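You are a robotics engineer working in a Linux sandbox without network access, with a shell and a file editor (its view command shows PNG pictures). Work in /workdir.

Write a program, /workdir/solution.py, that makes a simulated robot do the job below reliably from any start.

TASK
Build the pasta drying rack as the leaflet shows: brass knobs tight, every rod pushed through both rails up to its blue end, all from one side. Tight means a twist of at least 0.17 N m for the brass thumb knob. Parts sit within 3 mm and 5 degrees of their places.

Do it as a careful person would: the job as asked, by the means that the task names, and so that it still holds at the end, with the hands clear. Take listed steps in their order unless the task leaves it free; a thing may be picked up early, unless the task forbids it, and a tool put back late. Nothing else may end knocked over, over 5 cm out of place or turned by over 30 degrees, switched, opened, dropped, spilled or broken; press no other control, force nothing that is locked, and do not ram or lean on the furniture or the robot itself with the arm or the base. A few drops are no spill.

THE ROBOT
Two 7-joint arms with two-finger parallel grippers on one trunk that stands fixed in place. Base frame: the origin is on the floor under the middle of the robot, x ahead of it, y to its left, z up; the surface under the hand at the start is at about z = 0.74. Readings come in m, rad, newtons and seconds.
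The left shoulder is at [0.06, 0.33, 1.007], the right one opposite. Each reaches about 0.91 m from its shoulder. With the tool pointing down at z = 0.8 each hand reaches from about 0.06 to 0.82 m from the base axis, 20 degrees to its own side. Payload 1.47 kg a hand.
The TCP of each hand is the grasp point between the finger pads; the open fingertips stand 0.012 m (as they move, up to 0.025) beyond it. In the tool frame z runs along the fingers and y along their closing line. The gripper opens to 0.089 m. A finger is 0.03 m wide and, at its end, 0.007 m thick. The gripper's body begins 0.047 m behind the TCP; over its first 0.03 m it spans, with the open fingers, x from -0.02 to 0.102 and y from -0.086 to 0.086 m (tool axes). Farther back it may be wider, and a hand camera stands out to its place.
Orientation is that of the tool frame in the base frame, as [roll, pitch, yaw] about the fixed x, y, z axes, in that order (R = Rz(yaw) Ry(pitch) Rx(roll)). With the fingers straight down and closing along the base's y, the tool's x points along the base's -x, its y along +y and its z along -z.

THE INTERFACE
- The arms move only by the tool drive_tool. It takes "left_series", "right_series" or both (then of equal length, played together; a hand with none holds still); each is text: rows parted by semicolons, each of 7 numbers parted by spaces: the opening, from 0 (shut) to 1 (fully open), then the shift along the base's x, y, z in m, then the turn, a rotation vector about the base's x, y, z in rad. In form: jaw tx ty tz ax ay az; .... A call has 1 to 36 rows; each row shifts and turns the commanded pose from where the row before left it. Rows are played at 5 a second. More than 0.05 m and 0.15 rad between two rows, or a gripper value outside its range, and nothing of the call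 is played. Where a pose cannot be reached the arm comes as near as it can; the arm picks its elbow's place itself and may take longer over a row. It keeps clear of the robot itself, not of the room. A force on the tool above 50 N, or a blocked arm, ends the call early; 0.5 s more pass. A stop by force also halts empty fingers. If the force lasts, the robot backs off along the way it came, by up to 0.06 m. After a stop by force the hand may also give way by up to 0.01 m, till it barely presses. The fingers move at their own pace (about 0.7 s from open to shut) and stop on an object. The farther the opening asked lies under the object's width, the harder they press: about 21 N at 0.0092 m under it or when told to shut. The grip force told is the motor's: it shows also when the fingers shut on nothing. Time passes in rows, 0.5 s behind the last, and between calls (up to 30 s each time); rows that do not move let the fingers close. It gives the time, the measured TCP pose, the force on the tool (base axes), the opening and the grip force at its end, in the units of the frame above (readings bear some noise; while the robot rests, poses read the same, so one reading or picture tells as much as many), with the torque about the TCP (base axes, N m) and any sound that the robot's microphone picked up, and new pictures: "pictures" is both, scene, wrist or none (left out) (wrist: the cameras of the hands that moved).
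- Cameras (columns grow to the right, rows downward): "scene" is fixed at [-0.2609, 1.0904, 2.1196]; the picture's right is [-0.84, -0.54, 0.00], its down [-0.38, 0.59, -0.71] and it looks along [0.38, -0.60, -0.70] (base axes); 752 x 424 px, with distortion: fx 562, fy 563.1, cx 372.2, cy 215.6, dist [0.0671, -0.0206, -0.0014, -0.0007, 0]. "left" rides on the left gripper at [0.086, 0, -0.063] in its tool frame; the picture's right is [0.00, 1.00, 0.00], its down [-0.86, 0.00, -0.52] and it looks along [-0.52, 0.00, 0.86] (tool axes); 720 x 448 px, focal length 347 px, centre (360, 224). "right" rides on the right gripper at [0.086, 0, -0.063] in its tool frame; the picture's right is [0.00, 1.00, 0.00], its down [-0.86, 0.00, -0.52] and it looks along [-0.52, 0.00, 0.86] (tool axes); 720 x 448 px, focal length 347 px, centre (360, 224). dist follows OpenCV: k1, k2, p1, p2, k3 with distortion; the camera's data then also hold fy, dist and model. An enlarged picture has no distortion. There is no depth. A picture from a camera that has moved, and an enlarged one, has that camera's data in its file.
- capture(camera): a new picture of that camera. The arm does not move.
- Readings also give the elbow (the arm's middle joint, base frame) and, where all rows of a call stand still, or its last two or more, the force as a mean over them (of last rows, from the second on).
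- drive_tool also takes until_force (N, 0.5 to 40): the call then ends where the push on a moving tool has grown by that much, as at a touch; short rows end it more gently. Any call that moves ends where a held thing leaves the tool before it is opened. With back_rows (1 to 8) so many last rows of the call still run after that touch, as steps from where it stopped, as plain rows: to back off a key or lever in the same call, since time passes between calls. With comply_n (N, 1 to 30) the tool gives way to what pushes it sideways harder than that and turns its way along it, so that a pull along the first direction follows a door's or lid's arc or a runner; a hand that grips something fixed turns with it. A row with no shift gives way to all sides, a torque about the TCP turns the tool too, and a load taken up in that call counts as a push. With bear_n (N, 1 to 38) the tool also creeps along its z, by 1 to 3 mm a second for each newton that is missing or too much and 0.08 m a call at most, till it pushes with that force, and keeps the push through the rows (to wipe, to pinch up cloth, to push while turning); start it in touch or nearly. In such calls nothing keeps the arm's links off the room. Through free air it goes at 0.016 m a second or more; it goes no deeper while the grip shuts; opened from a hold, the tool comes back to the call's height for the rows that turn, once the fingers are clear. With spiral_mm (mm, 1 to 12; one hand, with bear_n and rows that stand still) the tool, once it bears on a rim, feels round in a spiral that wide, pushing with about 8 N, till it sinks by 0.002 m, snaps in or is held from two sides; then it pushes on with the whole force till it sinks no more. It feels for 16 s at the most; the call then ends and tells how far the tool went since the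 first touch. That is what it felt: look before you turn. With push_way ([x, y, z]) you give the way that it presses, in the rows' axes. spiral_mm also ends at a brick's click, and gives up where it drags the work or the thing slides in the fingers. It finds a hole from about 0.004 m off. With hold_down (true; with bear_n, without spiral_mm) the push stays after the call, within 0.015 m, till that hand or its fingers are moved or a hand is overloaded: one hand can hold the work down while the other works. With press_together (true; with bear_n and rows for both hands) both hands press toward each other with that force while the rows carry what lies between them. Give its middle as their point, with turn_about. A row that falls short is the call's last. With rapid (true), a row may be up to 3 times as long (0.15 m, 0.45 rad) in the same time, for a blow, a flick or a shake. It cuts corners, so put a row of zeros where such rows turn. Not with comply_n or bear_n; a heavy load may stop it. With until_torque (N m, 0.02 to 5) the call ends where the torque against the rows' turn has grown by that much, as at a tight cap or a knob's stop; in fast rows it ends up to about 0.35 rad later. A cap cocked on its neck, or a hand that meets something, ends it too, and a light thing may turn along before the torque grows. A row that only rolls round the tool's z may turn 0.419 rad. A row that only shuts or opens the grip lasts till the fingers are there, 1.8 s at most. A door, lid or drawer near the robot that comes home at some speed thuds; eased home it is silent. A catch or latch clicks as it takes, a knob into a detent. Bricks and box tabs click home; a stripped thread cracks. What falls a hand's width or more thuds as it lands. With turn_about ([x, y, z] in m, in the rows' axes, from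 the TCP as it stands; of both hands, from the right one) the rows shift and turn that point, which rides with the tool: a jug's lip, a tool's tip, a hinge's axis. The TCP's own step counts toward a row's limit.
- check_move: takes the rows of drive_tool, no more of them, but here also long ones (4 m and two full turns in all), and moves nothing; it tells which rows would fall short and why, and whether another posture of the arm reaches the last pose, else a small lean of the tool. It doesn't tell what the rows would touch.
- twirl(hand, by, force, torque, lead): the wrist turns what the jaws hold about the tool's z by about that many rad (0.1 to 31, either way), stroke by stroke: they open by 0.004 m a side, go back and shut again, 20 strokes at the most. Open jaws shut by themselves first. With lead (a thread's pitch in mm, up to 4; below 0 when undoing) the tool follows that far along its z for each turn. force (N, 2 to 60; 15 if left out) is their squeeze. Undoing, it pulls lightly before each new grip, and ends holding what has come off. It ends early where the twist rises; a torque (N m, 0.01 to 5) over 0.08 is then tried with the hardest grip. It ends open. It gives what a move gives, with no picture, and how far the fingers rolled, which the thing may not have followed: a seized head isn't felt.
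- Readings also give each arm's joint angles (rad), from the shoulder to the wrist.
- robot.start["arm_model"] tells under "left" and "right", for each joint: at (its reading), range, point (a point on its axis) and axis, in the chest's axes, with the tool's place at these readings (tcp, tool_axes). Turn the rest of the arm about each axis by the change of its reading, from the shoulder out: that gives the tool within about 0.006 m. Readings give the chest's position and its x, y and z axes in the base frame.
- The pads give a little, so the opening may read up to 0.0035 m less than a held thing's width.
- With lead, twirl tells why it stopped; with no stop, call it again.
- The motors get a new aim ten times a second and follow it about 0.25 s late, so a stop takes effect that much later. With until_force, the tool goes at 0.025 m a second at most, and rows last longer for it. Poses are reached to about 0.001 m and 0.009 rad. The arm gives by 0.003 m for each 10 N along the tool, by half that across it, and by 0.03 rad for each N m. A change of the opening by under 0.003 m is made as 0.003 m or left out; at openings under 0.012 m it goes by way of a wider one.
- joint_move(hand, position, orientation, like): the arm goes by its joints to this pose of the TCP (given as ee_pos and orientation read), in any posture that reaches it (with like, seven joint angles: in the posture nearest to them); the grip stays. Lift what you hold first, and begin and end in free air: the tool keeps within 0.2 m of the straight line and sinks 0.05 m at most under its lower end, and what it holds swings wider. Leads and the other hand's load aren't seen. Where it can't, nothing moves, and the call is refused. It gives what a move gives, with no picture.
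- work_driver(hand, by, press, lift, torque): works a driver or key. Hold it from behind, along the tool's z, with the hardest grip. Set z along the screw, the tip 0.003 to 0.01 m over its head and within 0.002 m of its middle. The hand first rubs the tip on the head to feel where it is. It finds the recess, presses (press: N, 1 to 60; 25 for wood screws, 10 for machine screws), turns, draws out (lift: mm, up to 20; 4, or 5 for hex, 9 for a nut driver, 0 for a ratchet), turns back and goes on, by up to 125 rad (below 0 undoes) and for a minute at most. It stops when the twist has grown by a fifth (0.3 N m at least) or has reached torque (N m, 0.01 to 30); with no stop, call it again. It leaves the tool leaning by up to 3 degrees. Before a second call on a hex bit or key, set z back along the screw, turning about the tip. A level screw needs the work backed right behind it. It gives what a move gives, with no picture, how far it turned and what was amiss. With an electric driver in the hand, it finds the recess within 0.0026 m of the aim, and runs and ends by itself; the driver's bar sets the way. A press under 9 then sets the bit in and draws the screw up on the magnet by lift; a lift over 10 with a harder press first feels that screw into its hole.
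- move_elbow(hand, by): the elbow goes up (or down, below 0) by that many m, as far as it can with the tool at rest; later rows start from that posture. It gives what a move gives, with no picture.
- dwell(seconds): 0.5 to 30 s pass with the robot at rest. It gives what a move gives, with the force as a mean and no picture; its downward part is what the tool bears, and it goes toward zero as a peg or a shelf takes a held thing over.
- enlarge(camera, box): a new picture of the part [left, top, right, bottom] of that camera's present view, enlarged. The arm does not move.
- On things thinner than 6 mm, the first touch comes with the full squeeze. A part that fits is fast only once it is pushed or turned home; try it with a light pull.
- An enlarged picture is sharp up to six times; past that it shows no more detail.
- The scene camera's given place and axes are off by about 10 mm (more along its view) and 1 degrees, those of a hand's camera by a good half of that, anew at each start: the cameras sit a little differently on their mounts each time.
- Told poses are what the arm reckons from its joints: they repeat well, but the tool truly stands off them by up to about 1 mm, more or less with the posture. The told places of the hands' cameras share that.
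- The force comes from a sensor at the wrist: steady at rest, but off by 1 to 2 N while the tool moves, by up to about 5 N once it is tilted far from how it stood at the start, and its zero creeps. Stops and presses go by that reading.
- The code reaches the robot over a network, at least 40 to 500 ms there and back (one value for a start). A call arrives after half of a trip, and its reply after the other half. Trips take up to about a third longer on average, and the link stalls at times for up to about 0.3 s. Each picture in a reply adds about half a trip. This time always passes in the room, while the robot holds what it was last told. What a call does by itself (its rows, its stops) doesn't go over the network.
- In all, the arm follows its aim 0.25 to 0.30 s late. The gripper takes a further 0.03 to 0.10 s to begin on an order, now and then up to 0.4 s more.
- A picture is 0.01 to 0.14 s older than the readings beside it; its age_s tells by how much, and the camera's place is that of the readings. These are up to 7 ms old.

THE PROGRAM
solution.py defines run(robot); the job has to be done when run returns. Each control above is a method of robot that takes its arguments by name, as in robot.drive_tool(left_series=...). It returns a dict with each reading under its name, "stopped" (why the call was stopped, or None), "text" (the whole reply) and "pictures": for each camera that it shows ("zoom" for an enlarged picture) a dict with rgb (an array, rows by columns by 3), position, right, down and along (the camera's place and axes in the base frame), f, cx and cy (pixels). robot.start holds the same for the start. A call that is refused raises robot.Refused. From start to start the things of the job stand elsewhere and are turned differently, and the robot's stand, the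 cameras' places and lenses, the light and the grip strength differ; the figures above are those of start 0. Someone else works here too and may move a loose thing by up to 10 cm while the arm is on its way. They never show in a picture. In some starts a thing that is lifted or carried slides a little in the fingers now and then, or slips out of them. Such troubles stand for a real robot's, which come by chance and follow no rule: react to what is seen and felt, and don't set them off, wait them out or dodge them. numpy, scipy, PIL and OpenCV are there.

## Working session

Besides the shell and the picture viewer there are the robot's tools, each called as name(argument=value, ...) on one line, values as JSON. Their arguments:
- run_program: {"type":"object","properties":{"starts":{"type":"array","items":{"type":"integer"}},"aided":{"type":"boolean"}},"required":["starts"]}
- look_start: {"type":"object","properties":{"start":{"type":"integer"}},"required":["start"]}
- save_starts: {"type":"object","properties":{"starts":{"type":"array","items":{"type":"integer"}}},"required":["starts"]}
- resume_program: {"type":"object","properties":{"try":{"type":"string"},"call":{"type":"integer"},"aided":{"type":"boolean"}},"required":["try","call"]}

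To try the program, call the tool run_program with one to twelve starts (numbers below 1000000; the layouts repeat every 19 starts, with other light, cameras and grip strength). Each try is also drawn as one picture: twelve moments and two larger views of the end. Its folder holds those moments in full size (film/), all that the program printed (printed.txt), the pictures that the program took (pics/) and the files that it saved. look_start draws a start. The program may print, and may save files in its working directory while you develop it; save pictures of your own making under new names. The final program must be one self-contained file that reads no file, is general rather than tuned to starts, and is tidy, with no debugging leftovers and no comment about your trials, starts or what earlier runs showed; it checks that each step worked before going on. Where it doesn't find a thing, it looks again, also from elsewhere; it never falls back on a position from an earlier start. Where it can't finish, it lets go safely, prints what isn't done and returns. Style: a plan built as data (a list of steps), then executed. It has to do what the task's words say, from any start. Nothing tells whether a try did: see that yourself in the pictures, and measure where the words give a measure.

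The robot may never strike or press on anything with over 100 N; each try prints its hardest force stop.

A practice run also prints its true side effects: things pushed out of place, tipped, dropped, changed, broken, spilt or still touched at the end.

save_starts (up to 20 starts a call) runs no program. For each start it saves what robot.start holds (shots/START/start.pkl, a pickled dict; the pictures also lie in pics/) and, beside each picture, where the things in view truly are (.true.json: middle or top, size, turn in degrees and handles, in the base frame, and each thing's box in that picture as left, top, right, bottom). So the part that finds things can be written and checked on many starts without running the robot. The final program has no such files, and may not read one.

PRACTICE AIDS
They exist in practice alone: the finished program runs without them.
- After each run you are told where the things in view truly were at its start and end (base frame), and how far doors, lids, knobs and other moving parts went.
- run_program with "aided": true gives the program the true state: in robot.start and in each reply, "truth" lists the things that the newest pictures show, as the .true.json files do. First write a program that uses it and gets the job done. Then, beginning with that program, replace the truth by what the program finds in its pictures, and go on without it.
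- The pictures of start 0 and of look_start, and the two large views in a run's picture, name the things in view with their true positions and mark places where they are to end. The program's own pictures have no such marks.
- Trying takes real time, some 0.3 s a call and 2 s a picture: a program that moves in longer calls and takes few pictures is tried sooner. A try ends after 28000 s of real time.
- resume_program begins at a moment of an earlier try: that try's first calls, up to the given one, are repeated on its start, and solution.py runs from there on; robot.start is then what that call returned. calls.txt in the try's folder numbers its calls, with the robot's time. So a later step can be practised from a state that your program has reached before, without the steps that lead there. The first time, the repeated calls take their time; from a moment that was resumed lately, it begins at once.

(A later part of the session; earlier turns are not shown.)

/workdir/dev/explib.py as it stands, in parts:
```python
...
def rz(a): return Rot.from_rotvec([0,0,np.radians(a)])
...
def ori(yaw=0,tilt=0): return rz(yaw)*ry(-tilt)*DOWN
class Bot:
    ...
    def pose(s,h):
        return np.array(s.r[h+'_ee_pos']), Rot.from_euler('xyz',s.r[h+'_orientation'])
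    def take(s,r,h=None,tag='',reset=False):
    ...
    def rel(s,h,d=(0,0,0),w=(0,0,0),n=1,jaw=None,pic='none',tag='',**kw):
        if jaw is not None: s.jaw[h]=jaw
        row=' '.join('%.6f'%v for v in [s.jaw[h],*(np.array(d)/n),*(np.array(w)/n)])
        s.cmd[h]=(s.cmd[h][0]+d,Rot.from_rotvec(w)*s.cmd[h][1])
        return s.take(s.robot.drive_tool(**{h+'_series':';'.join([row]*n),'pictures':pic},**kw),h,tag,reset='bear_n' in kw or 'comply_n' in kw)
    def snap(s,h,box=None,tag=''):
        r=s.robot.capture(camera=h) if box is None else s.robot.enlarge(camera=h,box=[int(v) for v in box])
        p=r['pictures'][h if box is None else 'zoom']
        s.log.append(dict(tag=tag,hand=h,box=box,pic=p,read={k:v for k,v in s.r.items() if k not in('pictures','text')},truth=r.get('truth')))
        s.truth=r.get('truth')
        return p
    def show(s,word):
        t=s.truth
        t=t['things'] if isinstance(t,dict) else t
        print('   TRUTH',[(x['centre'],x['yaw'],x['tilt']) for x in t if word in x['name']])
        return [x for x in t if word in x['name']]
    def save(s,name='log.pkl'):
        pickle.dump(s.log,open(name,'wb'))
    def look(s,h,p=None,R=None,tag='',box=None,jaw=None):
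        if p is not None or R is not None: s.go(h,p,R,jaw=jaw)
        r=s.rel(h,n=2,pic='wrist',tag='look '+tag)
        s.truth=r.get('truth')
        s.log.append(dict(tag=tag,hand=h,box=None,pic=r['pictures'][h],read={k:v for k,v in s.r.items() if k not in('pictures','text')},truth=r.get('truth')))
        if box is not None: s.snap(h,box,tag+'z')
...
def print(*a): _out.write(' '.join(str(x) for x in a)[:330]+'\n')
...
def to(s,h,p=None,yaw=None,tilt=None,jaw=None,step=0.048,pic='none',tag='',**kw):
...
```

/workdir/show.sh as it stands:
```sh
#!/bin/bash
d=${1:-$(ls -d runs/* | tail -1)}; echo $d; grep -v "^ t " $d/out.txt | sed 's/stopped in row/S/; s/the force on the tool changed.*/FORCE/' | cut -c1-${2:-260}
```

resume_program(try="006_start0", call=65, aided=true)

```text
start 0: the program ran to its end; ended at 127 s after 9 calls; force stops 0; side effects: pasta rail0 is still touched; picture: runs/008_start0/film.png
truly, at the start (base frame, m): pasta rack base middle [0.504, -0.007, 0.754], turned -104.0 degrees; rack leg middle [0.408, 0.395, 0.836], turned -90.0 degrees; rack leg middle [0.468, 0.395, 0.836], turned -90.0 degrees; rack leg middle [0.528, 0.395, 0.836], turned -90.0 degrees; rack leg middle [0.588, 0.395, 0.836], turned -90.0 degrees; rack rail middle [0.487, 0.182, 0.753], turned -87.0 degrees; rack rail middle [0.532, 0.248, 0.753], turned -87.0 degrees; drying rod middle [0.344, -0.287, 0.759], turned 180.0 degrees; drying rod middle [0.386, -0.287, 0.759], turned 180.0 degrees; drying rod middle [0.426, -0.287, 0.759], turned 0.0 degrees; drying rod middle [0.47, -0.287, 0.759], turned 180.0 degrees; drying rod middle [0.51, -0.287, 0.759], turned 0.0 degrees; drying rod middle [0.554, -0.287, 0.759], turned 180.0 degrees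; drying rod middle [0.596, -0.287, 0.759], turned 180.0 degrees; brass thumb knob middle [0.416, 0.459, 0.747], turned -19.0 degrees; brass thumb knob middle [0.348, 0.365, 0.747], turned -41.0 degrees
truly, at the end (base frame, m): pasta rack base middle [0.504, -0.007, 0.754], turned -104.0 degrees; rack leg middle [0.608, -0.121, 0.84], turned -104.0 degrees; rack leg middle [0.649, 0.045, 0.84], turned -104.0 degrees; rack leg middle [0.359, -0.058, 0.84], turned -104.0 degrees; rack rail middle [0.484, -0.087, 0.966], turned -104.0 degrees; rack rail middle [0.532, 0.248, 0.753], turned -87.0 degrees; drying rod middle [0.344, -0.287, 0.759], turned 180.0 degrees; drying rod middle [0.386, -0.287, 0.759], turned 180.0 degrees; drying rod middle [0.426, -0.287, 0.759], turned 0.0 degrees; drying rod middle [0.47, -0.287, 0.759], turned 180.0 degrees; drying rod middle [0.51, -0.287, 0.759], turned 0.0 degrees; drying rod middle [0.554, -0.287, 0.759], turned 180.0 degrees; drying rod middle [0.596, -0.287, 0.759], turned 180.0 degrees; brass thumb knob middle [0.416, 0.459, 0.747], turned -19.0 degrees; brass thumb knob middle [0.348, 0.365, 0.747], turned -41.0 degrees; brass thumb knob middle [0.398, 0.339, 0.747], turned -1.0 degrees
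```

```bash
cd /workdir; ./show.sh "" 330; d=$(ls -d runs/* | tail -1); ls $d/pics/ | grep png | tr '\n' ' '; tail -3 $d/calls.txt
```

```text
runs/008_start0
grip t 121.2 l [0.4861, 0.1831, 0.7675] err [-0.3  0.5 -0.5] [ 2. -3. -2.] F [-0.1, 0.0, 0.1] T [0.02, 0.11, -0.03] gap 0.0179 20.9 stop None
look railgrip t 122.2 l [0.4861, 0.1831, 0.7675] err [-0.3  0.5 -0.5] [ 2. -3. -2.] F [0.1, -0.3, 0.0] T [0.04, -0.04, -0.02] gap 0.0179 20.2 stop None
lift t 123.9 l [0.4859, 0.2131, 0.9875] err [-0.5  0.5 -0.5] [ 2. -2. -2.] F [0.0, -0.3, -1.1] T [0.05, -0.01, -0.01] gap 0.0179 21.2 stop None
     ['left hand out of reach, approached as far as the arm can: row 1 (row 1: joint 1 at its end (1 is at the shoulder); short by 0.019 m and 0.0 rad)'] {}
[3.061, -1.072, -1.536, 1.375, -1.087, 1.688, -2.054]
085_left.png 092_left.png 72 123.9 s drive_tool
73 126.3 s drive_tool
74 127.1 s drive_tool
```

```bash
cd /workdir; for s in 0 19 38; do cat runs/005_start$s/pics/000_scene.json | cut -c1-50; echo; done; cat > dev/e6.py <<'E'
def run(robot):
  b=Bot(robot)
  k=BR[round(float(robot.start['pictures']['scene']['position'][0]),3)]
  def J(h,tag=''): print('J',tag,b.r['time'],b.r[h+'_ee_pos'],b.r[h+'_joint angles'],b.r[h+'_elbow'])
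  try:
    c=np.array([0.5043,-0.0069,0.768]);yaw=-14.03
    if k==0:
        h='left';b.to('right',[0.3,-0.5,1.05],0,0)
        for sx,sy in [(1,-1),(1,1),(-1,-1),(-1,1),(1,-1)]:
            b.to(h,[0.5,0.395,1.08],180,0);J(h)
            b.to(h,[0.5,0.395,0.97]);J(h)
            b.to(h,[0.5,0.395,1.08])
            s=c+rz(yaw).apply([sx*.128,sy*.085,0.2])
            b.to(h,s,180+yaw,-25 if sx>0 else 0);J(h)
            b.to(h,s-[0,0,0.1]);J(h)
            b.to(h,s+[0,0,0.05])
        b.take(robot.move_elbow(hand=h,by=0.3),h,'elbow');J(h)
    if k==1:
        h='left';b.to('right',[0.3,-0.5,1.05],0,0)
        for sx,sy in [(1,-1),(-1,-1),(1,1)]:
            b.to(h,[0.5,0.395,1.08],0,0);J(h)
            b.to(h,[0.5,0.395,0.97]);J(h)
            b.to(h,[0.5,0.395,1.08])
            s=c+rz(yaw).apply([sx*.128,sy*.085,0.2])
            b.to(h,s,yaw,25 if sx>0 else 0);J(h)
            b.to(h,s-[0,0,0.1]);J(h)
            b.to(h,s+[0,0,0.05])
        b.take(robot.move_elbow(hand=h,by=0.3),h,'elbow');J(h)
        b.take(robot.joint_move(hand=h,position=[0.45,0.2,1.05],orientation=list(ori(180).as_euler('xyz')),like=[0.3,0,0,1.8,0,1.5,0.3]),h,'jm',reset=True);J(h)
        b.take(robot.joint_move(hand=h,position=[0.5,-0.05,1.0],orientation=list(ori(170).as_euler('xyz')),like=[0.7,0.3,0,1.6,0,1.3,0.6]),h,'jm',reset=True);J(h)
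        b.rel(h,n=2,tag='rest')
        print(robot.check_move(left_series='1 0.3 0 0 0 0 0')['text'])
    if k==2:
        h='right';b.to('left',[0.3,0.25,1.1],0,0)
        b.to(h,[0.30,-0.15,0.95],0,0,jaw=0)
        p=c+rz(yaw).apply([-.15-.03,0,0.005])
        b.to(h,p+[0,0,0.1],-14,0,jaw=0.9);b.to(h,p-[0,0,0.01]);J(h)
        b.rel(h,rz(yaw).apply([0.03,0,0]),n=6,until_force=3,tag='touch')
        for i in range(3):
            b.rel(h,rz(yaw).apply([0.01,0,0]),n=2,tag='push')
        b.rel(h,rz(yaw).apply([-0.02,0,0]),tag='back')
        b.to(h,p+[0,0,0.25])
        b.snap(h);b.show('base')
        for i in range(3):
            b.to(h,[0.4+.08*i,-0.34,0.95],-270,25);J(h)
            b.to(h,[0.4+.08*i,-0.34,0.83]);J(h)
            b.to(h,[0.4+.08*i,-0.34,0.95])
            b.to(h,[0.45+.08*i,-0.3,0.91],-284);J(h)
            b.to(h,[0.49+.08*i,-0.1,0.91]);J(h)
            b.to(h,[0.49+.08*i,-0.2,0.95])
  except SystemExit: pass
  b.save()
E
python3 - <<'E'
import json
BR={round(json.load(open(f'/workdir/runs/005_start{s}/pics/000_scene.json'))['position'][0],3):k for k,s in enumerate([0,19,38])}
open('/workdir/solution.py','w').write(open('/workdir/dev/explib.py').read()+f'BR={BR}\n'+open('/workdir/dev/e6.py').read())
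E
```

```text
{"position": [-0.2609, 1.0904, 2.1196], "right": [

{"position": [0.2263, -0.9794, 1.1449], "right": [

{"position": [-0.0229, 0.6348, 2.0393], "right": [
```

run_program(starts=[0,19,38], aided=true)

```text
start 0: the program ran to its end; ended at 66 s after 32 calls; force stops 0; side effects: none; picture: runs/009_start0/film.png
truly, at the start (base frame, m): pasta rack base middle [0.504, -0.007, 0.754], turned -104.0 degrees; rack leg middle [0.408, 0.395, 0.836], turned -90.0 degrees; rack leg middle [0.468, 0.395, 0.836], turned -90.0 degrees; rack leg middle [0.528, 0.395, 0.836], turned -90.0 degrees; rack leg middle [0.588, 0.395, 0.836], turned -90.0 degrees; rack rail middle [0.487, 0.182, 0.753], turned -87.0 degrees; rack rail middle [0.532, 0.248, 0.753], turned -87.0 degrees; drying rod middle [0.344, -0.287, 0.759], turned 180.0 degrees; drying rod middle [0.386, -0.287, 0.759], turned 180.0 degrees; drying rod middle [0.426, -0.287, 0.759], turned 0.0 degrees; drying rod middle [0.47, -0.287, 0.759], turned 180.0 degrees; drying rod middle [0.51, -0.287, 0.759], turned 0.0 degrees; drying rod middle [0.554, -0.287, 0.759], turned 180.0 degrees; drying rod middle [0.596, -0.287, 0.759], turned 180.0 degrees; brass thumb knob middle [0.416, 0.459, 0.747], turned -19.0 degrees; brass thumb knob middle [0.348, 0.365, 0.747], turned -41.0 degrees
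truly, at the end (base frame, m): pasta rack base middle [0.504, -0.007, 0.754], turned -104.0 degrees; rack leg middle [0.408, 0.395, 0.836], turned -90.0 degrees; rack leg middle [0.468, 0.395, 0.836], turned -90.0 degrees; rack leg middle [0.528, 0.395, 0.836], turned -90.0 degrees; rack leg middle [0.588, 0.395, 0.836], turned -90.0 degrees; rack rail middle [0.487, 0.182, 0.753], turned -87.0 degrees; rack rail middle [0.532, 0.248, 0.753], turned -87.0 degrees; drying rod middle [0.344, -0.287, 0.759], turned 180.0 degrees; drying rod middle [0.386, -0.287, 0.759], turned 180.0 degrees; drying rod middle [0.426, -0.287, 0.759], turned 0.0 degrees; drying rod middle [0.47, -0.287, 0.759], turned 180.0 degrees; drying rod middle [0.51, -0.287, 0.759], turned 0.0 degrees; drying rod middle [0.554, -0.287, 0.759], turned 180.0 degrees; drying rod middle [0.596, -0.287, 0.759], turned 180.0 degrees; brass thumb knob middle [0.416, 0.459, 0.747], turned -19.0 degrees; brass thumb knob middle [0.348, 0.365, 0.747], turned -41.0 degrees

start 19: the program ran to its end; ended at 48 s after 24 calls; force stops 0; side effects: none; picture: runs/009_start19/film.png
truly, at the start (base frame, m): pasta rack base middle [0.504, -0.007, 0.754], turned -104.0 degrees; rack leg middle [0.408, 0.395, 0.836], turned -90.0 degrees; rack leg middle [0.468, 0.395, 0.836], turned -90.0 degrees; rack leg middle [0.528, 0.395, 0.836], turned -90.0 degrees; rack leg middle [0.588, 0.395, 0.836], turned -90.0 degrees; rack rail middle [0.487, 0.182, 0.753], turned -87.0 degrees; rack rail middle [0.532, 0.248, 0.753], turned -87.0 degrees; drying rod middle [0.344, -0.287, 0.759], turned 180.0 degrees; drying rod middle [0.386, -0.287, 0.759], turned 180.0 degrees; drying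 rod middle [0.426, -0.287, 0.759], turned 0.0 degrees; drying rod middle [0.47, -0.287, 0.759], turned 180.0 degrees; drying rod middle [0.51, -0.287, 0.759], turned 0.0 degrees; drying rod middle [0.554, -0.287, 0.759], turned 180.0 degrees; drying rod middle [0.596, -0.287, 0.759], turned 180.0 degrees; brass thumb knob middle [0.416, 0.459, 0.747], turned -19.0 degrees; brass thumb knob middle [0.348, 0.365, 0.747], turned -41.0 degrees
truly, at the end (base frame, m): pasta rack base middle [0.504, -0.007, 0.754], turned -104.0 degrees; rack leg middle [0.408, 0.395, 0.836], turned -90.0 degrees; rack leg middle [0.468, 0.395, 0.836], turned -90.0 degrees; rack leg middle [0.528, 0.395, 0.836], turned -90.0 degrees; rack leg middle [0.588, 0.395, 0.836], turned -90.0 degrees; rack rail middle [0.487, 0.182, 0.753], turned -87.0 degrees; rack rail middle [0.532, 0.248, 0.753], turned -87.0 degrees; drying rod middle [0.344, -0.287, 0.759], turned 180.0 degrees; drying rod middle [0.386, -0.287, 0.759], turned 180.0 degrees; drying rod middle [0.426, -0.287, 0.759], turned 0.0 degrees; drying rod middle [0.47, -0.287, 0.759], turned 180.0 degrees; drying rod middle [0.51, -0.287, 0.759], turned 0.0 degrees; drying rod middle [0.554, -0.287, 0.759], turned 180.0 degrees; drying rod middle [0.596, -0.287, 0.759], turned 180.0 degrees; brass thumb knob middle [0.416, 0.459, 0.747], turned -19.0 degrees; brass thumb knob middle [0.348, 0.365, 0.747], turned -41.0 degrees

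start 38: the program ran to its end; ended at 50 s after 29 calls; force stops 0; side effects: none; picture: runs/009_start38/film.png
truly, at the start (base frame, m): pasta rack base middle [0.504, -0.007, 0.754], turned -104.0 degrees; rack leg middle [0.408, 0.395, 0.836], turned -90.0 degrees; rack leg middle [0.468, 0.395, 0.836], turned -90.0 degrees; rack leg middle [0.528, 0.395, 0.836], turned -90.0 degrees; rack leg middle [0.588, 0.395, 0.836], turned -90.0 degrees; rack rail middle [0.487, 0.182, 0.753], turned -87.0 degrees; rack rail middle [0.532, 0.248, 0.753], turned -87.0 degrees; drying rod middle [0.344, -0.287, 0.759], turned 180.0 degrees; drying rod middle [0.386, -0.287, 0.759], turned 180.0 degrees; drying rod middle [0.426, -0.287, 0.759], turned 0.0 degrees; drying rod middle [0.47, -0.287, 0.759], turned 180.0 degrees; drying rod middle [0.51, -0.287, 0.759], turned 0.0 degrees; drying rod middle [0.554, -0.287, 0.759], turned 180.0 degrees; drying rod middle [0.596, -0.287, 0.759], turned 180.0 degrees; brass thumb knob middle [0.416, 0.459, 0.747], turned -19.0 degrees; brass thumb knob middle [0.348, 0.365, 0.747], turned -41.0 degrees
truly, at the end (base frame, m): pasta rack base middle [0.529, -0.012, 0.754], turned -104.0 degrees; rack leg middle [0.408, 0.395, 0.836], turned -90.0 degrees; rack leg middle [0.468, 0.395, 0.836], turned -90.0 degrees; rack leg middle [0.528, 0.395, 0.836], turned -90.0 degrees; rack leg middle [0.588, 0.395, 0.836], turned -90.0 degrees; rack rail middle [0.487, 0.182, 0.753], turned -87.0 degrees; rack rail middle [0.532, 0.248, 0.753], turned -87.0 degrees; drying rod middle [0.344, -0.287, 0.759], turned 180.0 degrees; drying rod middle [0.386, -0.287, 0.759], turned 180.0 degrees; drying rod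 middle [0.426, -0.287, 0.759], turned 0.0 degrees; drying rod middle [0.47, -0.287, 0.759], turned 180.0 degrees; drying rod middle [0.51, -0.287, 0.759], turned 0.0 degrees; drying rod middle [0.554, -0.287, 0.759], turned 180.0 degrees; drying rod middle [0.596, -0.287, 0.759], turned 180.0 degrees; brass thumb knob middle [0.416, 0.459, 0.747], turned -19.0 degrees; brass thumb knob middle [0.348, 0.365, 0.747], turned -41.0 degrees
```

```bash
cd /workdir; for s in 0 19 38; do ./show.sh runs/009_start$s 200; done
```

```text
runs/009_start0
J  8.2 [0.5003, 0.3942, 1.0791] [0.351, -0.133, -0.461, 1.848, -0.058, 1.408, -0.099] [0.076, 0.3489, 1.3041]
J  9.5 [0.4994, 0.3946, 0.9686] [0.33, -0.094, -0.464, 2.131, -0.044, 1.094, -0.115] [0.0859, 0.346, 1.303]
J  13.8 [0.6071, -0.1217, 0.9665] [0.831, 0.569, -0.122, 1.405, -0.194, 0.796, 0.602] [0.2009, 0.1849, 1.226]
J  15.0 [0.6091, -0.1216, 0.8692] [0.834, 0.679, -0.138, 1.517, -0.222, 0.572, 0.661] [0.2161, 0.1689, 1.202]
J  19.5 [0.4996, 0.3943, 1.0799] [0.319, -0.134, -0.431, 1.852, -0.052, 1.408, -0.101] [0.074, 0.3481, 1.3039]
J  20.7 [0.4996, 0.3943, 0.9695] [0.3, -0.091, -0.433, 2.126, -0.042, 1.1, -0.112] [0.0861, 0.345, 1.3029]
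J  25.0 [0.6492, 0.0462, 0.9685] [0.642, 0.349, -0.194, 1.751, -0.045, 0.627, 0.253] [0.1849, 0.249, 1.2651]
J  27.0 [0.6496, 0.044, 0.8691] [0.667, 0.494, -0.218, 1.845, 0.003, 0.391, 0.243] [0.212, 0.2249, 1.2409]
J  32.3 [0.5005, 0.3939, 1.08] [0.354, -0.127, -0.463, 1.841, -0.056, 1.417, -0.098] [0.077, 0.3491, 1.304]
J  34.2 [0.5, 0.3937, 0.9708] [0.333, -0.091, -0.464, 2.121, -0.044, 1.105, -0.11] [0.0869, 0.3459, 1.303]
J  39.0 [0.3593, -0.0584, 0.9685] [0.785, 0.068, 0.131, 1.958, -0.009, 1.114, 0.675] [0.106, 0.274, 1.296]
J  40.9 [0.3592, -0.059, 0.8688] [0.782, 0.192, 0.136, 2.108, -0.033, 0.843, 0.695] [0.1309, 0.25, 1.285]
J  44.9 [0.4992, 0.3945, 1.0805] [0.372, -0.134, -0.478, 1.845, -0.061, 1.417, -0.105] [0.075, 0.3497, 1.304]
J  46.1 [0.4986, 0.3946, 0.9708] [0.349, -0.096, -0.482, 2.124, -0.049, 1.105, -0.108] [0.0852, 0.3471, 1.3029]
J  49.2 [0.3995, 0.1046, 0.9686] [0.663, -0.208, -0.072, 2.258, -0.019, 1.089, 0.356] [0.055, 0.3389, 1.3052]
J  50.4 [0.3997, 0.1058, 0.8684] [0.649, -0.063, -0.066, 2.419, -0.005, 0.785, 0.342] [0.0891, 0.3119, 1.3029]
J  54.6 [0.499, 0.3944, 1.08] [0.389, -0.131, -0.496, 1.84, -0.061, 1.422, -0.101] [0.0759, 0.3499, 1.3039]
J  55.8 [0.4989, 0.3944, 0.9703] [0.367, -0.093, -0.497, 2.122, -0.051, 1.107, -0.112] [0.086, 0.3471, 1.303]
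J  60.7 [0.6077, -0.1205, 0.97] [0.845, 0.564, -0.145, 1.405, -0.169, 0.798, 0.583] [0.1989, 0.185, 1.2271]
J  62.7 [0.6073, -0.1211, 0.8699] [0.848, 0.675, -0.154, 1.522, -0.195, 0.576, 0.641] [0.2139, 0.168, 1.203]
elbow t 65.7 l [0.6074, -0.122, 1.0193] err [-0.5 -1.6  1.3] [ 0.  2. -4.] F [-0.2, 0.2, -0.3] T [-0.03, -0.03, 0.01] gap 0.0889 0.0 stop None
     ['left hand out of reach, approached as far as the arm can: row 1'] {}
J  65.7 [0.6074, -0.122, 1.0193] [0.833, 0.545, -0.127, 1.293, -0.166, 0.927, 0.562] [0.1969, 0.1892, 1.2309]
runs/009_start19
J  4.3 [0.4999, 0.3952, 1.0808] [1.136, -0.3, -1.11, 1.829, -0.265, 1.456, -3.07] [0.076, 0.4079, 1.294]
J  5.5 [0.4998, 0.3949, 0.9692] [1.374, -0.504, -1.333, 2.094, -0.52, 1.227, -2.88] [0.0839, 0.468, 1.27]
J  11.1 [0.6089, -0.1197, 0.9696] [1.241, 0.675, -0.71, 1.395, 0.302, 0.819, -2.813] [0.1619, 0.1382, 1.211]
J  12.4 [0.609, -0.1196, 0.8709] [1.223, 0.784, -0.646, 1.51, 0.372, 0.602, -2.836] [0.1698, 0.1178, 1.185]
J  17.7 [0.4992, 0.394, 1.0814] [1.216, -0.367, -1.145, 1.831, -0.33, 1.471, -3.012] [0.0749, 0.4261, 1.2882]
J  19.1 [0.4993, 0.3944, 0.9708] [1.384, -0.543, -1.326, 2.094, -0.555, 1.246, -2.848] [0.0839, 0.4772, 1.2649]
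J  24.1 [0.3599, -0.0575, 0.9691] [1.703, 0.096, -0.817, 1.957, 0.075, 1.121, -2.527] [0.09, 0.2608, 1.2951]
J  25.3 [0.3606, -0.0564, 0.8694] [1.677, 0.265, -0.803, 2.103, 0.246, 0.869, -2.649] [0.0862, 0.2149, 1.2803]
J  30.2 [0.4991, 0.3948, 1.0805] [1.398, -0.548, -1.196, 1.817, -0.501, 1.548, -2.875] [0.085, 0.4729, 1.267]
J  31.7 [0.4989, 0.3948, 0.9703] [1.401, -0.581, -1.326, 2.091, -0.592, 1.265, -2.827] [0.0849, 0.4871, 1.259]
J  35.6 [0.6481, 0.0446, 0.9691] [2.756, -0.595, -2.072, 1.696, -0.874, 0.845, -2.391] [0.249, 0.357, 1.2349]
J  37.1 [0.648, 0.0444, 0.869] [2.843, -0.712, -2.231, 1.772, -1.07, 0.679, -2.234] [0.278, 0.3541, 1.2079]
elbow t 39.7 l [0.6488, 0.0451, 1.0192] err [-0.3  0.6  1.2] [ 0.  2. -1.] F [0.1, -0.2, 0.5] T [0.04, 0.04, -0.01] gap 0.0889 0.1 stop None
     ['left hand out of reach, approached as far as the arm can: row 1'] {}
J  39.7 [0.6488, 0.0451, 1.0192] [2.915, -0.424, -2.293, 1.635, -0.574, 0.852, -2.573] [0.217, 0.3259, 1.2598]
jm t 43.8 l [0.4496, 0.2005, 1.0493] err [-199.5  156.    31.3] [  631.   -75. -2831.] F [-0.1, -0.1, 0.4] T [0.01, 0.0, 0.0] gap 0.0889 0.1 stop None
J  43.8 [0.4496, 0.2005, 1.0493] [0.297, -0.234, 0.023, 2.049, 0.003, 1.325, 0.319] [0.0441, 0.3339, 1.3041]
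jm t 46.1 l [0.5006, -0.0486, 1.0009] err [  51.  -249.1  -48.4] [  -3.    0. -173.] F [0.0, -0.3, -0.1] T [0.04, 0.0, 0.0] gap 0.0889 0.0 stop None
J  46.1 [0.5006, -0.0486, 1.0009] [0.679, 0.365, 0.038, 1.471, -0.014, 1.304, 0.548] [0.1781, 0.232, 1.2621]
rest t 48.0 l [0.5002, -0.0499, 1.0004] err [-0.4 -1.3 -0.5] [ 1. -0.  0.] F [0.0, -0.1, 0.2] T [0.01, 0.0, -0.01] gap 0.0889 0.0 stop None
left hand would fall short: row 1 (row 1: the arm is stretched; short by 0.177 m and 0.0 rad; no clear posture reaches the last pose from here)
runs/009_start38
J  8.1 [0.3294, 0.0372, 0.7637] [1.121, 0.325, -0.176, 2.3, 0.108, 0.525, -2.037] [0.1298, -0.206, 1.2679]
touch t 9.9 r [0.3439, 0.0327, 0.763] err [-14.9   3.2   0. ] [-2. -1. -1.] F [-0.7, -0.2, 0.2] T [0.06, 0.0, -0.03] gap 0.0795 0.0 stop S 5 (right hand): FORCE
push t 11.1 r [0.3492, 0.0324, 0.7632] err [-4.4  2.1  0.2] [-3.  2.  1.] F [-6.4, 2.3, 0.5] T [-0.07, -0.01, -0.13] gap 0.08 0.0 stop None
push t 12.2 r [0.359, 0.0306, 0.7634] err [-4.3  2.7  0.4] [-2.  1.  5.] F [-7.6, 1.7, 3.2] T [0.07, 0.11, 0.02] gap 0.08 0.3 stop None
push t 13.4 r [0.3687, 0.029, 0.7636] err [-4.3  3.6  0.6] [0. 1. 8.] F [-7.7, 2.3, 2.6] T [0.01, -0.03, -0.02] gap 0.08 1.0 stop None
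back t 15.2 r [0.3546, 0.0301, 0.7632] err [ 1.  -0.2  0.2] [-0. -1.  1.] F [0.3, 0.3, 0.2] T [-0.04, 0.03, 0.0] gap 0.0795 0.0 stop None
   TRUTH [([0.529, -0.012, 0.754], -104.0, 0)]
J  25.0 [0.4001, -0.3394, 0.9499] [0.234, -0.393, -0.48, 2.473, 0.279, 1.126, 1.234] [-0.0009, -0.37, 1.2959]
J  26.6 [0.3994, -0.3398, 0.8305] [0.297, -0.119, -0.545, 2.611, 0.511, 0.808, 0.939] [0.0769, -0.3533, 1.3031]
J  29.1 [0.449, -0.2991, 0.9094] [0.316, -0.236, -0.424, 2.498, 0.447, 0.855, 1.421] [0.0459, -0.3571, 1.3031]
J  30.9 [0.4897, -0.0992, 0.9095] [0.525, -0.005, -0.136, 2.313, 0.59, 0.656, 1.768] [0.107, -0.311, 1.2999]
J  33.7 [0.4791, -0.3401, 0.95] [0.237, -0.091, -0.459, 2.211, 0.426, 1.147, 1.145] [0.085, -0.3479, 1.3031]
J  35.1 [0.4801, -0.3393, 0.8302] [0.314, 0.157, -0.525, 2.32, 0.66, 0.906, 0.887] [0.154, -0.3268, 1.2889]
J  38.0 [0.5297, -0.2992, 0.9103] [0.358, 0.044, -0.463, 2.215, 0.581, 0.909, 1.347] [0.1238, -0.3311, 1.2979]
J  39.9 [0.5692, -0.0985, 0.9097] [0.559, 0.229, -0.251, 2.018, 0.63, 0.764, 1.705] [0.165, -0.2791, 1.2809]
J  42.6 [0.5593, -0.339, 0.949] [0.213, 0.192, -0.447, 1.906, 0.546, 1.225, 1.108] [0.1651, -0.33, 1.286]
J  44.0 [0.5602, -0.339, 0.8296] [0.23, 0.389, -0.447, 2.011, 0.723, 1.011, 0.909] [0.216, -0.3169, 1.2599]
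J  46.7 [0.6101, -0.2996, 0.9097] [0.305, 0.314, -0.443, 1.888, 0.681, 1.025, 1.319] [0.196, -0.311, 1.2711]
J  48.6 [0.6495, -0.0987, 0.9097] [0.548, 0.483, -0.34, 1.665, 0.7, 0.918, 1.667] [0.223, -0.251, 1.2431]
```

```bash
cd /workdir; cat > dev/e5.py <<'E'
def run(robot):
  b=Bot(robot)
  try:
    h='left'
    c=np.array([0.5043,-0.0069,0.768]);yaw=-14.03
    b.to(h,[0.42,0.2,1.06])
    b.take(robot.joint_move(hand=h,position=[0.45,0.2,1.05],orientation=list(ori(180).as_euler('xyz')),like=[0.3,0,0,1.8,0,1.5,0.3]),h,'jm')
    b.cmd[h]=(np.array([0.45,0.2,1.05]),ori(180))
    for (x,y,a),sy in zip([(0.4864,0.1826,3.15),(0.532,0.248,3)],[-1,1]):
        g=np.array([x,y,0.768])
        b.to(h,[x,y+0.02,1.0],a+180,0,jaw=0.42)
        b.to(h,[x,y+0.02,0.86])
        b.to(h,[x,y,0.82])
        b.to(h,g,step=0.03)
        b.rel(h,jaw=0,tag='grip')
        b.look(h,tag='railgrip')
        b.to(h,g+[0,0.03,0.22],tag='lift')
        seat=c+rz(yaw).apply([0,sy*.085,0.921-0.768])
        b.to(h,seat+[0,0,0.06],yaw+180)
        b.to(h,seat+[0,0,0.042])
        b.look(h,tag='hover')
        b.rel(h,[0,0,-0.047],n=10,until_force=6,tag='down')
        print('rest above seat',b.pose(h)[0]-seat)
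        b.rel(h,jaw=0.42,tag='open')
        b.to(h,seat+[0,0,0.09],yaw+180,0)
        b.look(h,tag='after');b.show('rail');b.show('leg')
    g=np.array([0.348,0.365,0.767])
    b.to(h,g+[-0.03,-0.03,0.25],90,jaw=0.5)
    b.to(h,g+[-0.03,-0.03,0.05])
    b.to(h,g+[0,0,0.03],60)
    b.to(h,g,step=0.02)
    b.rel(h,jaw=0,tag='grip')
    b.look(h,tag='knobgrip')
    b.to(h,g+[-0.04,-0.03,0.06],90)
    b.to(h,g+[-0.04,-0.03,0.22],tag='lift')
    seat=c+rz(yaw).apply([-.128,.085,0.767+0.179-0.768])
    b.to(h,seat+[0,0,0.04],120)
    b.to(h,seat+[0,0,0.018])
    b.look(h,tag='hover',box=[260,200,460,400])
    b.rel(h,[0,0,-0.02],n=10,until_force=4,tag='down')
    print('rest above seat',b.pose(h)[0]-seat)
    b.look(h,tag='on',box=[260,200,460,400])
    b.take(robot.twirl(hand=h,by=12.6,force=20,torque=0.25,lead=1.0),h,'twirl')
    print('rest above seat',b.pose(h)[0]-seat,b.r[h+'_joint angles'])
    b.snap(h,[260,200,460,400]);b.show('knob')
  except SystemExit: pass
  b.save()
E
cat dev/explib.py dev/e5.py > solution.py
```

```text
(no output)
```

resume_program(try="006_start0", call=65, aided=true)

```text
start 0: the program ran to its end; ended at 225 s after 47 calls; force stops 0; side effects: none; picture: runs/010_start0/film.png
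truly, at the start (base frame, m): pasta rack base middle [0.504, -0.007, 0.754], turned -104.0 degrees; rack leg middle [0.408, 0.395, 0.836], turned -90.0 degrees; rack leg middle [0.468, 0.395, 0.836], turned -90.0 degrees; rack leg middle [0.528, 0.395, 0.836], turned -90.0 degrees; rack leg middle [0.588, 0.395, 0.836], turned -90.0 degrees; rack rail middle [0.487, 0.182, 0.753], turned -87.0 degrees; rack rail middle [0.532, 0.248, 0.753], turned -87.0 degrees; drying rod middle [0.344, -0.287, 0.759], turned 180.0 degrees; drying rod middle [0.386, -0.287, 0.759], turned 180.0 degrees; drying rod middle [0.426, -0.287, 0.759], turned 0.0 degrees; drying rod middle [0.47, -0.287, 0.759], turned 180.0 degrees; drying rod middle [0.51, -0.287, 0.759], turned 0.0 degrees; drying rod middle [0.554, -0.287, 0.759], turned 180.0 degrees; drying rod middle [0.596, -0.287, 0.759], turned 180.0 degrees; brass thumb knob middle [0.416, 0.459, 0.747], turned -19.0 degrees; brass thumb knob middle [0.348, 0.365, 0.747], turned -41.0 degrees
truly, at the end (base frame, m): pasta rack base middle [0.504, -0.007, 0.754], turned -104.0 degrees; rack leg middle [0.608, -0.121, 0.84], turned -104.0 degrees; rack leg middle [0.649, 0.045, 0.84], turned -104.0 degrees; rack leg middle [0.401, 0.107, 0.84], turned -106.0 degrees; rack rail middle [0.484, -0.09, 0.906], turned -104.0 degrees; rack rail middle [0.525, 0.076, 0.906], turned -104.0 degrees; drying rod middle [0.344, -0.287, 0.759], turned 180.0 degrees; drying rod middle [0.386, -0.287, 0.759], turned 180.0 degrees; drying rod middle [0.426, -0.287, 0.759], turned 0.0 degrees; drying rod middle [0.47, -0.287, 0.759], turned 180.0 degrees; drying rod middle [0.51, -0.287, 0.759], turned 0.0 degrees; drying rod middle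 [0.554, -0.287, 0.759], turned 180.0 degrees; drying rod middle [0.596, -0.287, 0.759], turned 180.0 degrees; brass thumb knob middle [0.416, 0.459, 0.747], turned -19.0 degrees; brass thumb knob middle [0.401, 0.107, 0.93], turned 14.0 degrees; brass thumb knob middle [0.398, 0.339, 0.747], turned -1.0 degrees
```

```bash
cd /workdir; ./show.sh "" 330; d=$(ls -d runs/* | tail -1); ls $d/pics/ | grep png | tr '\n' ' '; tail -3 $d/calls.txt
```

```text
runs/010_start0
jm t 120.9 l [0.4495, 0.2003, 1.0498] err [ 29.5   0.3 -10.2] [   -7.     5. -2897.] F [0.1, -0.1, -0.2] T [0.01, 0.01, 0.0] gap 0.0439 0.0 stop None
grip t 126.2 l [0.486, 0.1831, 0.768] err [-0.4  0.5  0. ] [ 1.  2. -3.] F [0.2, 0.0, -0.2] T [0.05, -0.08, 0.0] gap 0.0179 21.1 stop None
look railgrip t 127.2 l [0.486, 0.1831, 0.768] err [-0.4  0.5  0. ] [ 0.  4. -4.] F [0.3, -0.2, -0.3] T [0.04, 0.04, -0.01] gap 0.0179 20.5 stop None
lift t 128.8 l [0.4865, 0.2127, 0.987] err [ 0.1  0.1 -1. ] [ 1.  4. -4.] F [0.4, -0.3, -1.2] T [0.05, 0.05, 0.0] gap 0.0179 20.7 stop None
look hover t 132.5 l [0.4832, -0.0891, 0.9628] err [-0.5  0.3 -0.2] [-3.  3.  4.] F [0.2, -0.1, -0.8] T [0.02, 0.03, -0.01] gap 0.0179 20.6 stop None
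down t 135.5 l [0.4842, -0.0894, 0.921] err [ 0.5 -0.   5. ] [-2.  0.  4.] F [-0.1, 0.0, 0.5] T [0.03, -0.12, 0.01] gap 0.0179 21.1 stop S 10 (left hand): FORCE
rest above seat [ 0.0005 -0.      0.    ]
open t 136.7 l [0.4836, -0.0889, 0.9211] err [-0.6  0.5  0.1] [0. 0. 0.] F [0.1, 0.0, 0.1] T [0.01, 0.01, -0.01] gap 0.0377 0.0 stop None
look after t 138.6 l [0.4832, -0.0885, 1.0107] err [-0.5  0.9 -0.3] [-2.  3. -3.] F [0.1, -0.3, 0.0] T [0.05, 0.02, -0.01] gap 0.0377 0.0 stop None
   TRUTH [([0.484, -0.09, 0.906], -104.0, 0), ([0.532, 0.248, 0.753], -87.0, 0)]
   TRUTH [([0.608, -0.12, 0.84], -104.0, 0), ([0.649, 0.045, 0.84], -104.0, 0), ([0.359, -0.058, 0.84], -105.0, 0), ([0.4, 0.107, 0.84], -104.0, 0)]
grip t 145.0 l [0.5309, 0.2487, 0.7672] err [-1.1  0.7 -0.8] [-0. -2. -5.] F [0.1, 0.1, -0.1] T [0.03, 0.04, -0.01] gap 0.0179 20.7 stop None
look railgrip t 145.9 l [0.531, 0.2486, 0.7672] err [-1.   0.6 -0.8] [-1. -2. -5.] F [0.1, 0.0, -0.1] T [0.01, 0.07, -0.01] gap 0.0179 20.6 stop None
lift t 147.7 l [0.5311, 0.2787, 0.9882] err [-0.9  0.7  0.2] [-1. -2. -5.] F [0.0, 0.0, -0.3] T [0.01, -0.01, -0.01] gap 0.0179 20.7 stop None
look hover t 151.1 l [0.524, 0.0757, 0.9626] err [-0.9  0.1 -0.4] [ 3.  3. -3.] F [0.1, -0.3, -1.0] T [0.05, 0.01, -0.01] gap 0.0179 20.7 stop None
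down t 154.0 l [0.5243, 0.0757, 0.9202] err [-0.6  0.1  4.2] [ 2.  2. -3.] F [-0.1, -0.3, 0.6] T [0.01, -0.07, -0.02] gap 0.0179 21.1 stop S 10 (left hand): FORCE
rest above seat [-0.0006  0.0001 -0.0008]
open t 155.0 l [0.5243, 0.0757, 0.9203] err [0.  0.  0.1] [0. 0. 0.] F [0.2, -0.2, 0.1] T [0.04, 0.03, -0.02] gap 0.0377 0.0 stop None
look after t 156.9 l [0.5249, 0.0757, 1.0106] err [-0.   0.1 -0.4] [ 2.  2. -3.] F [0.1, -0.2, 0.0] T [0.03, 0.01, -0.02] gap 0.0377 0.1 stop None
   TRUTH [([0.484, -0.09, 0.906], -104.0, 0), ([0.525, 0.075, 0.906], -104.0, 0)]
   TRUTH [([0.608, -0.12, 0.84], -104.0, 0), ([0.649, 0.045, 0.84], -104.0, 0), ([0.359, -0.058, 0.84], -105.0, 0), ([0.4, 0.107, 0.84], -104.0, 0)]
grip t 164.8 l [0.3476, 0.3649, 0.7669] err [-0.4 -0.1 -0.1] [ 1.  5. -2.] F [0.1, -0.2, 0.1] T [0.04, -0.02, -0.01] gap 0.0237 20.8 stop None
look knobgrip t 165.8 l [0.3476, 0.3649, 0.7669] err [-0.4 -0.1 -0.1] [ 1.  5. -2.] F [0.1, -0.1, 0.0] T [0.02, -0.01, -0.01] gap 0.0237 20.7 stop None
lift t 169.4 l [0.3086, 0.3354, 0.9869] err [ 0.6  0.4 -0.1] [-2. -2. -5.] F [0.0, 0.0, -0.4] T [0.02, -0.01, -0.01] gap 0.0237 20.8 stop None
look hover t 173.7 l [0.4005, 0.1055, 0.9637] err [-0.2 -1.1 -0.3] [-4.  2. -4.] F [0.1, 0.1, -0.4] T [-0.01, 0.01, -0.01] gap 0.0237 21.2 stop None
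down t 176.2 l [0.4014, 0.1058, 0.9515] err [ 0.7 -0.8  7.5] [-3. -0. -2.] F [0.4, 0.2, 0.0] T [0.01, 0.02, 0.0] gap 0.0231 21.1 stop S 9 (left hand): FORCE
rest above seat [ 0.0007 -0.0008  0.0055]
look on t 177.2 l [0.4007, 0.1066, 0.9517] err [-0.7  0.8  0.2] [0. 0. 0.] F [0.4, -0.5, -0.3] T [0.05, 0.01, -0.01] gap 0.0231 21.0 stop None
twirl t 225.2 l [0.4005, 0.1062, 0.9499] err [-0.9  0.4 -1.6] [ -4.  -2. -31.] F [0.2, -0.1, 0.1] T [0.01, 0.03, -0.02] gap 0.0351 0.0 stop None
     ['fingers rolled: 12.601', 'strokes: 6'] {'fingers rolled': 12.601, 'strokes': 6}
rest above seat [-0.0002 -0.0004  0.0039] [0.356, -0.195, 0.213, 2.299, 0.056, 1.028, -0.545]
   TRUTH [([0.416, 0.459, 0.747], -19.0, 0), ([0.401, 0.107, 0.93], 14.0, 0)]
085_left.png 094_left.png 099_left.png 104_left.png 111_left.png 115_left.png 120_left.png 127_left.png 133_left.png 134_zoom.png 136_left.png 137_zoom.png 140_zoom.png 110 177.3 s enlarge
111 225.2 s twirl
112 225.3 s enlarge
```

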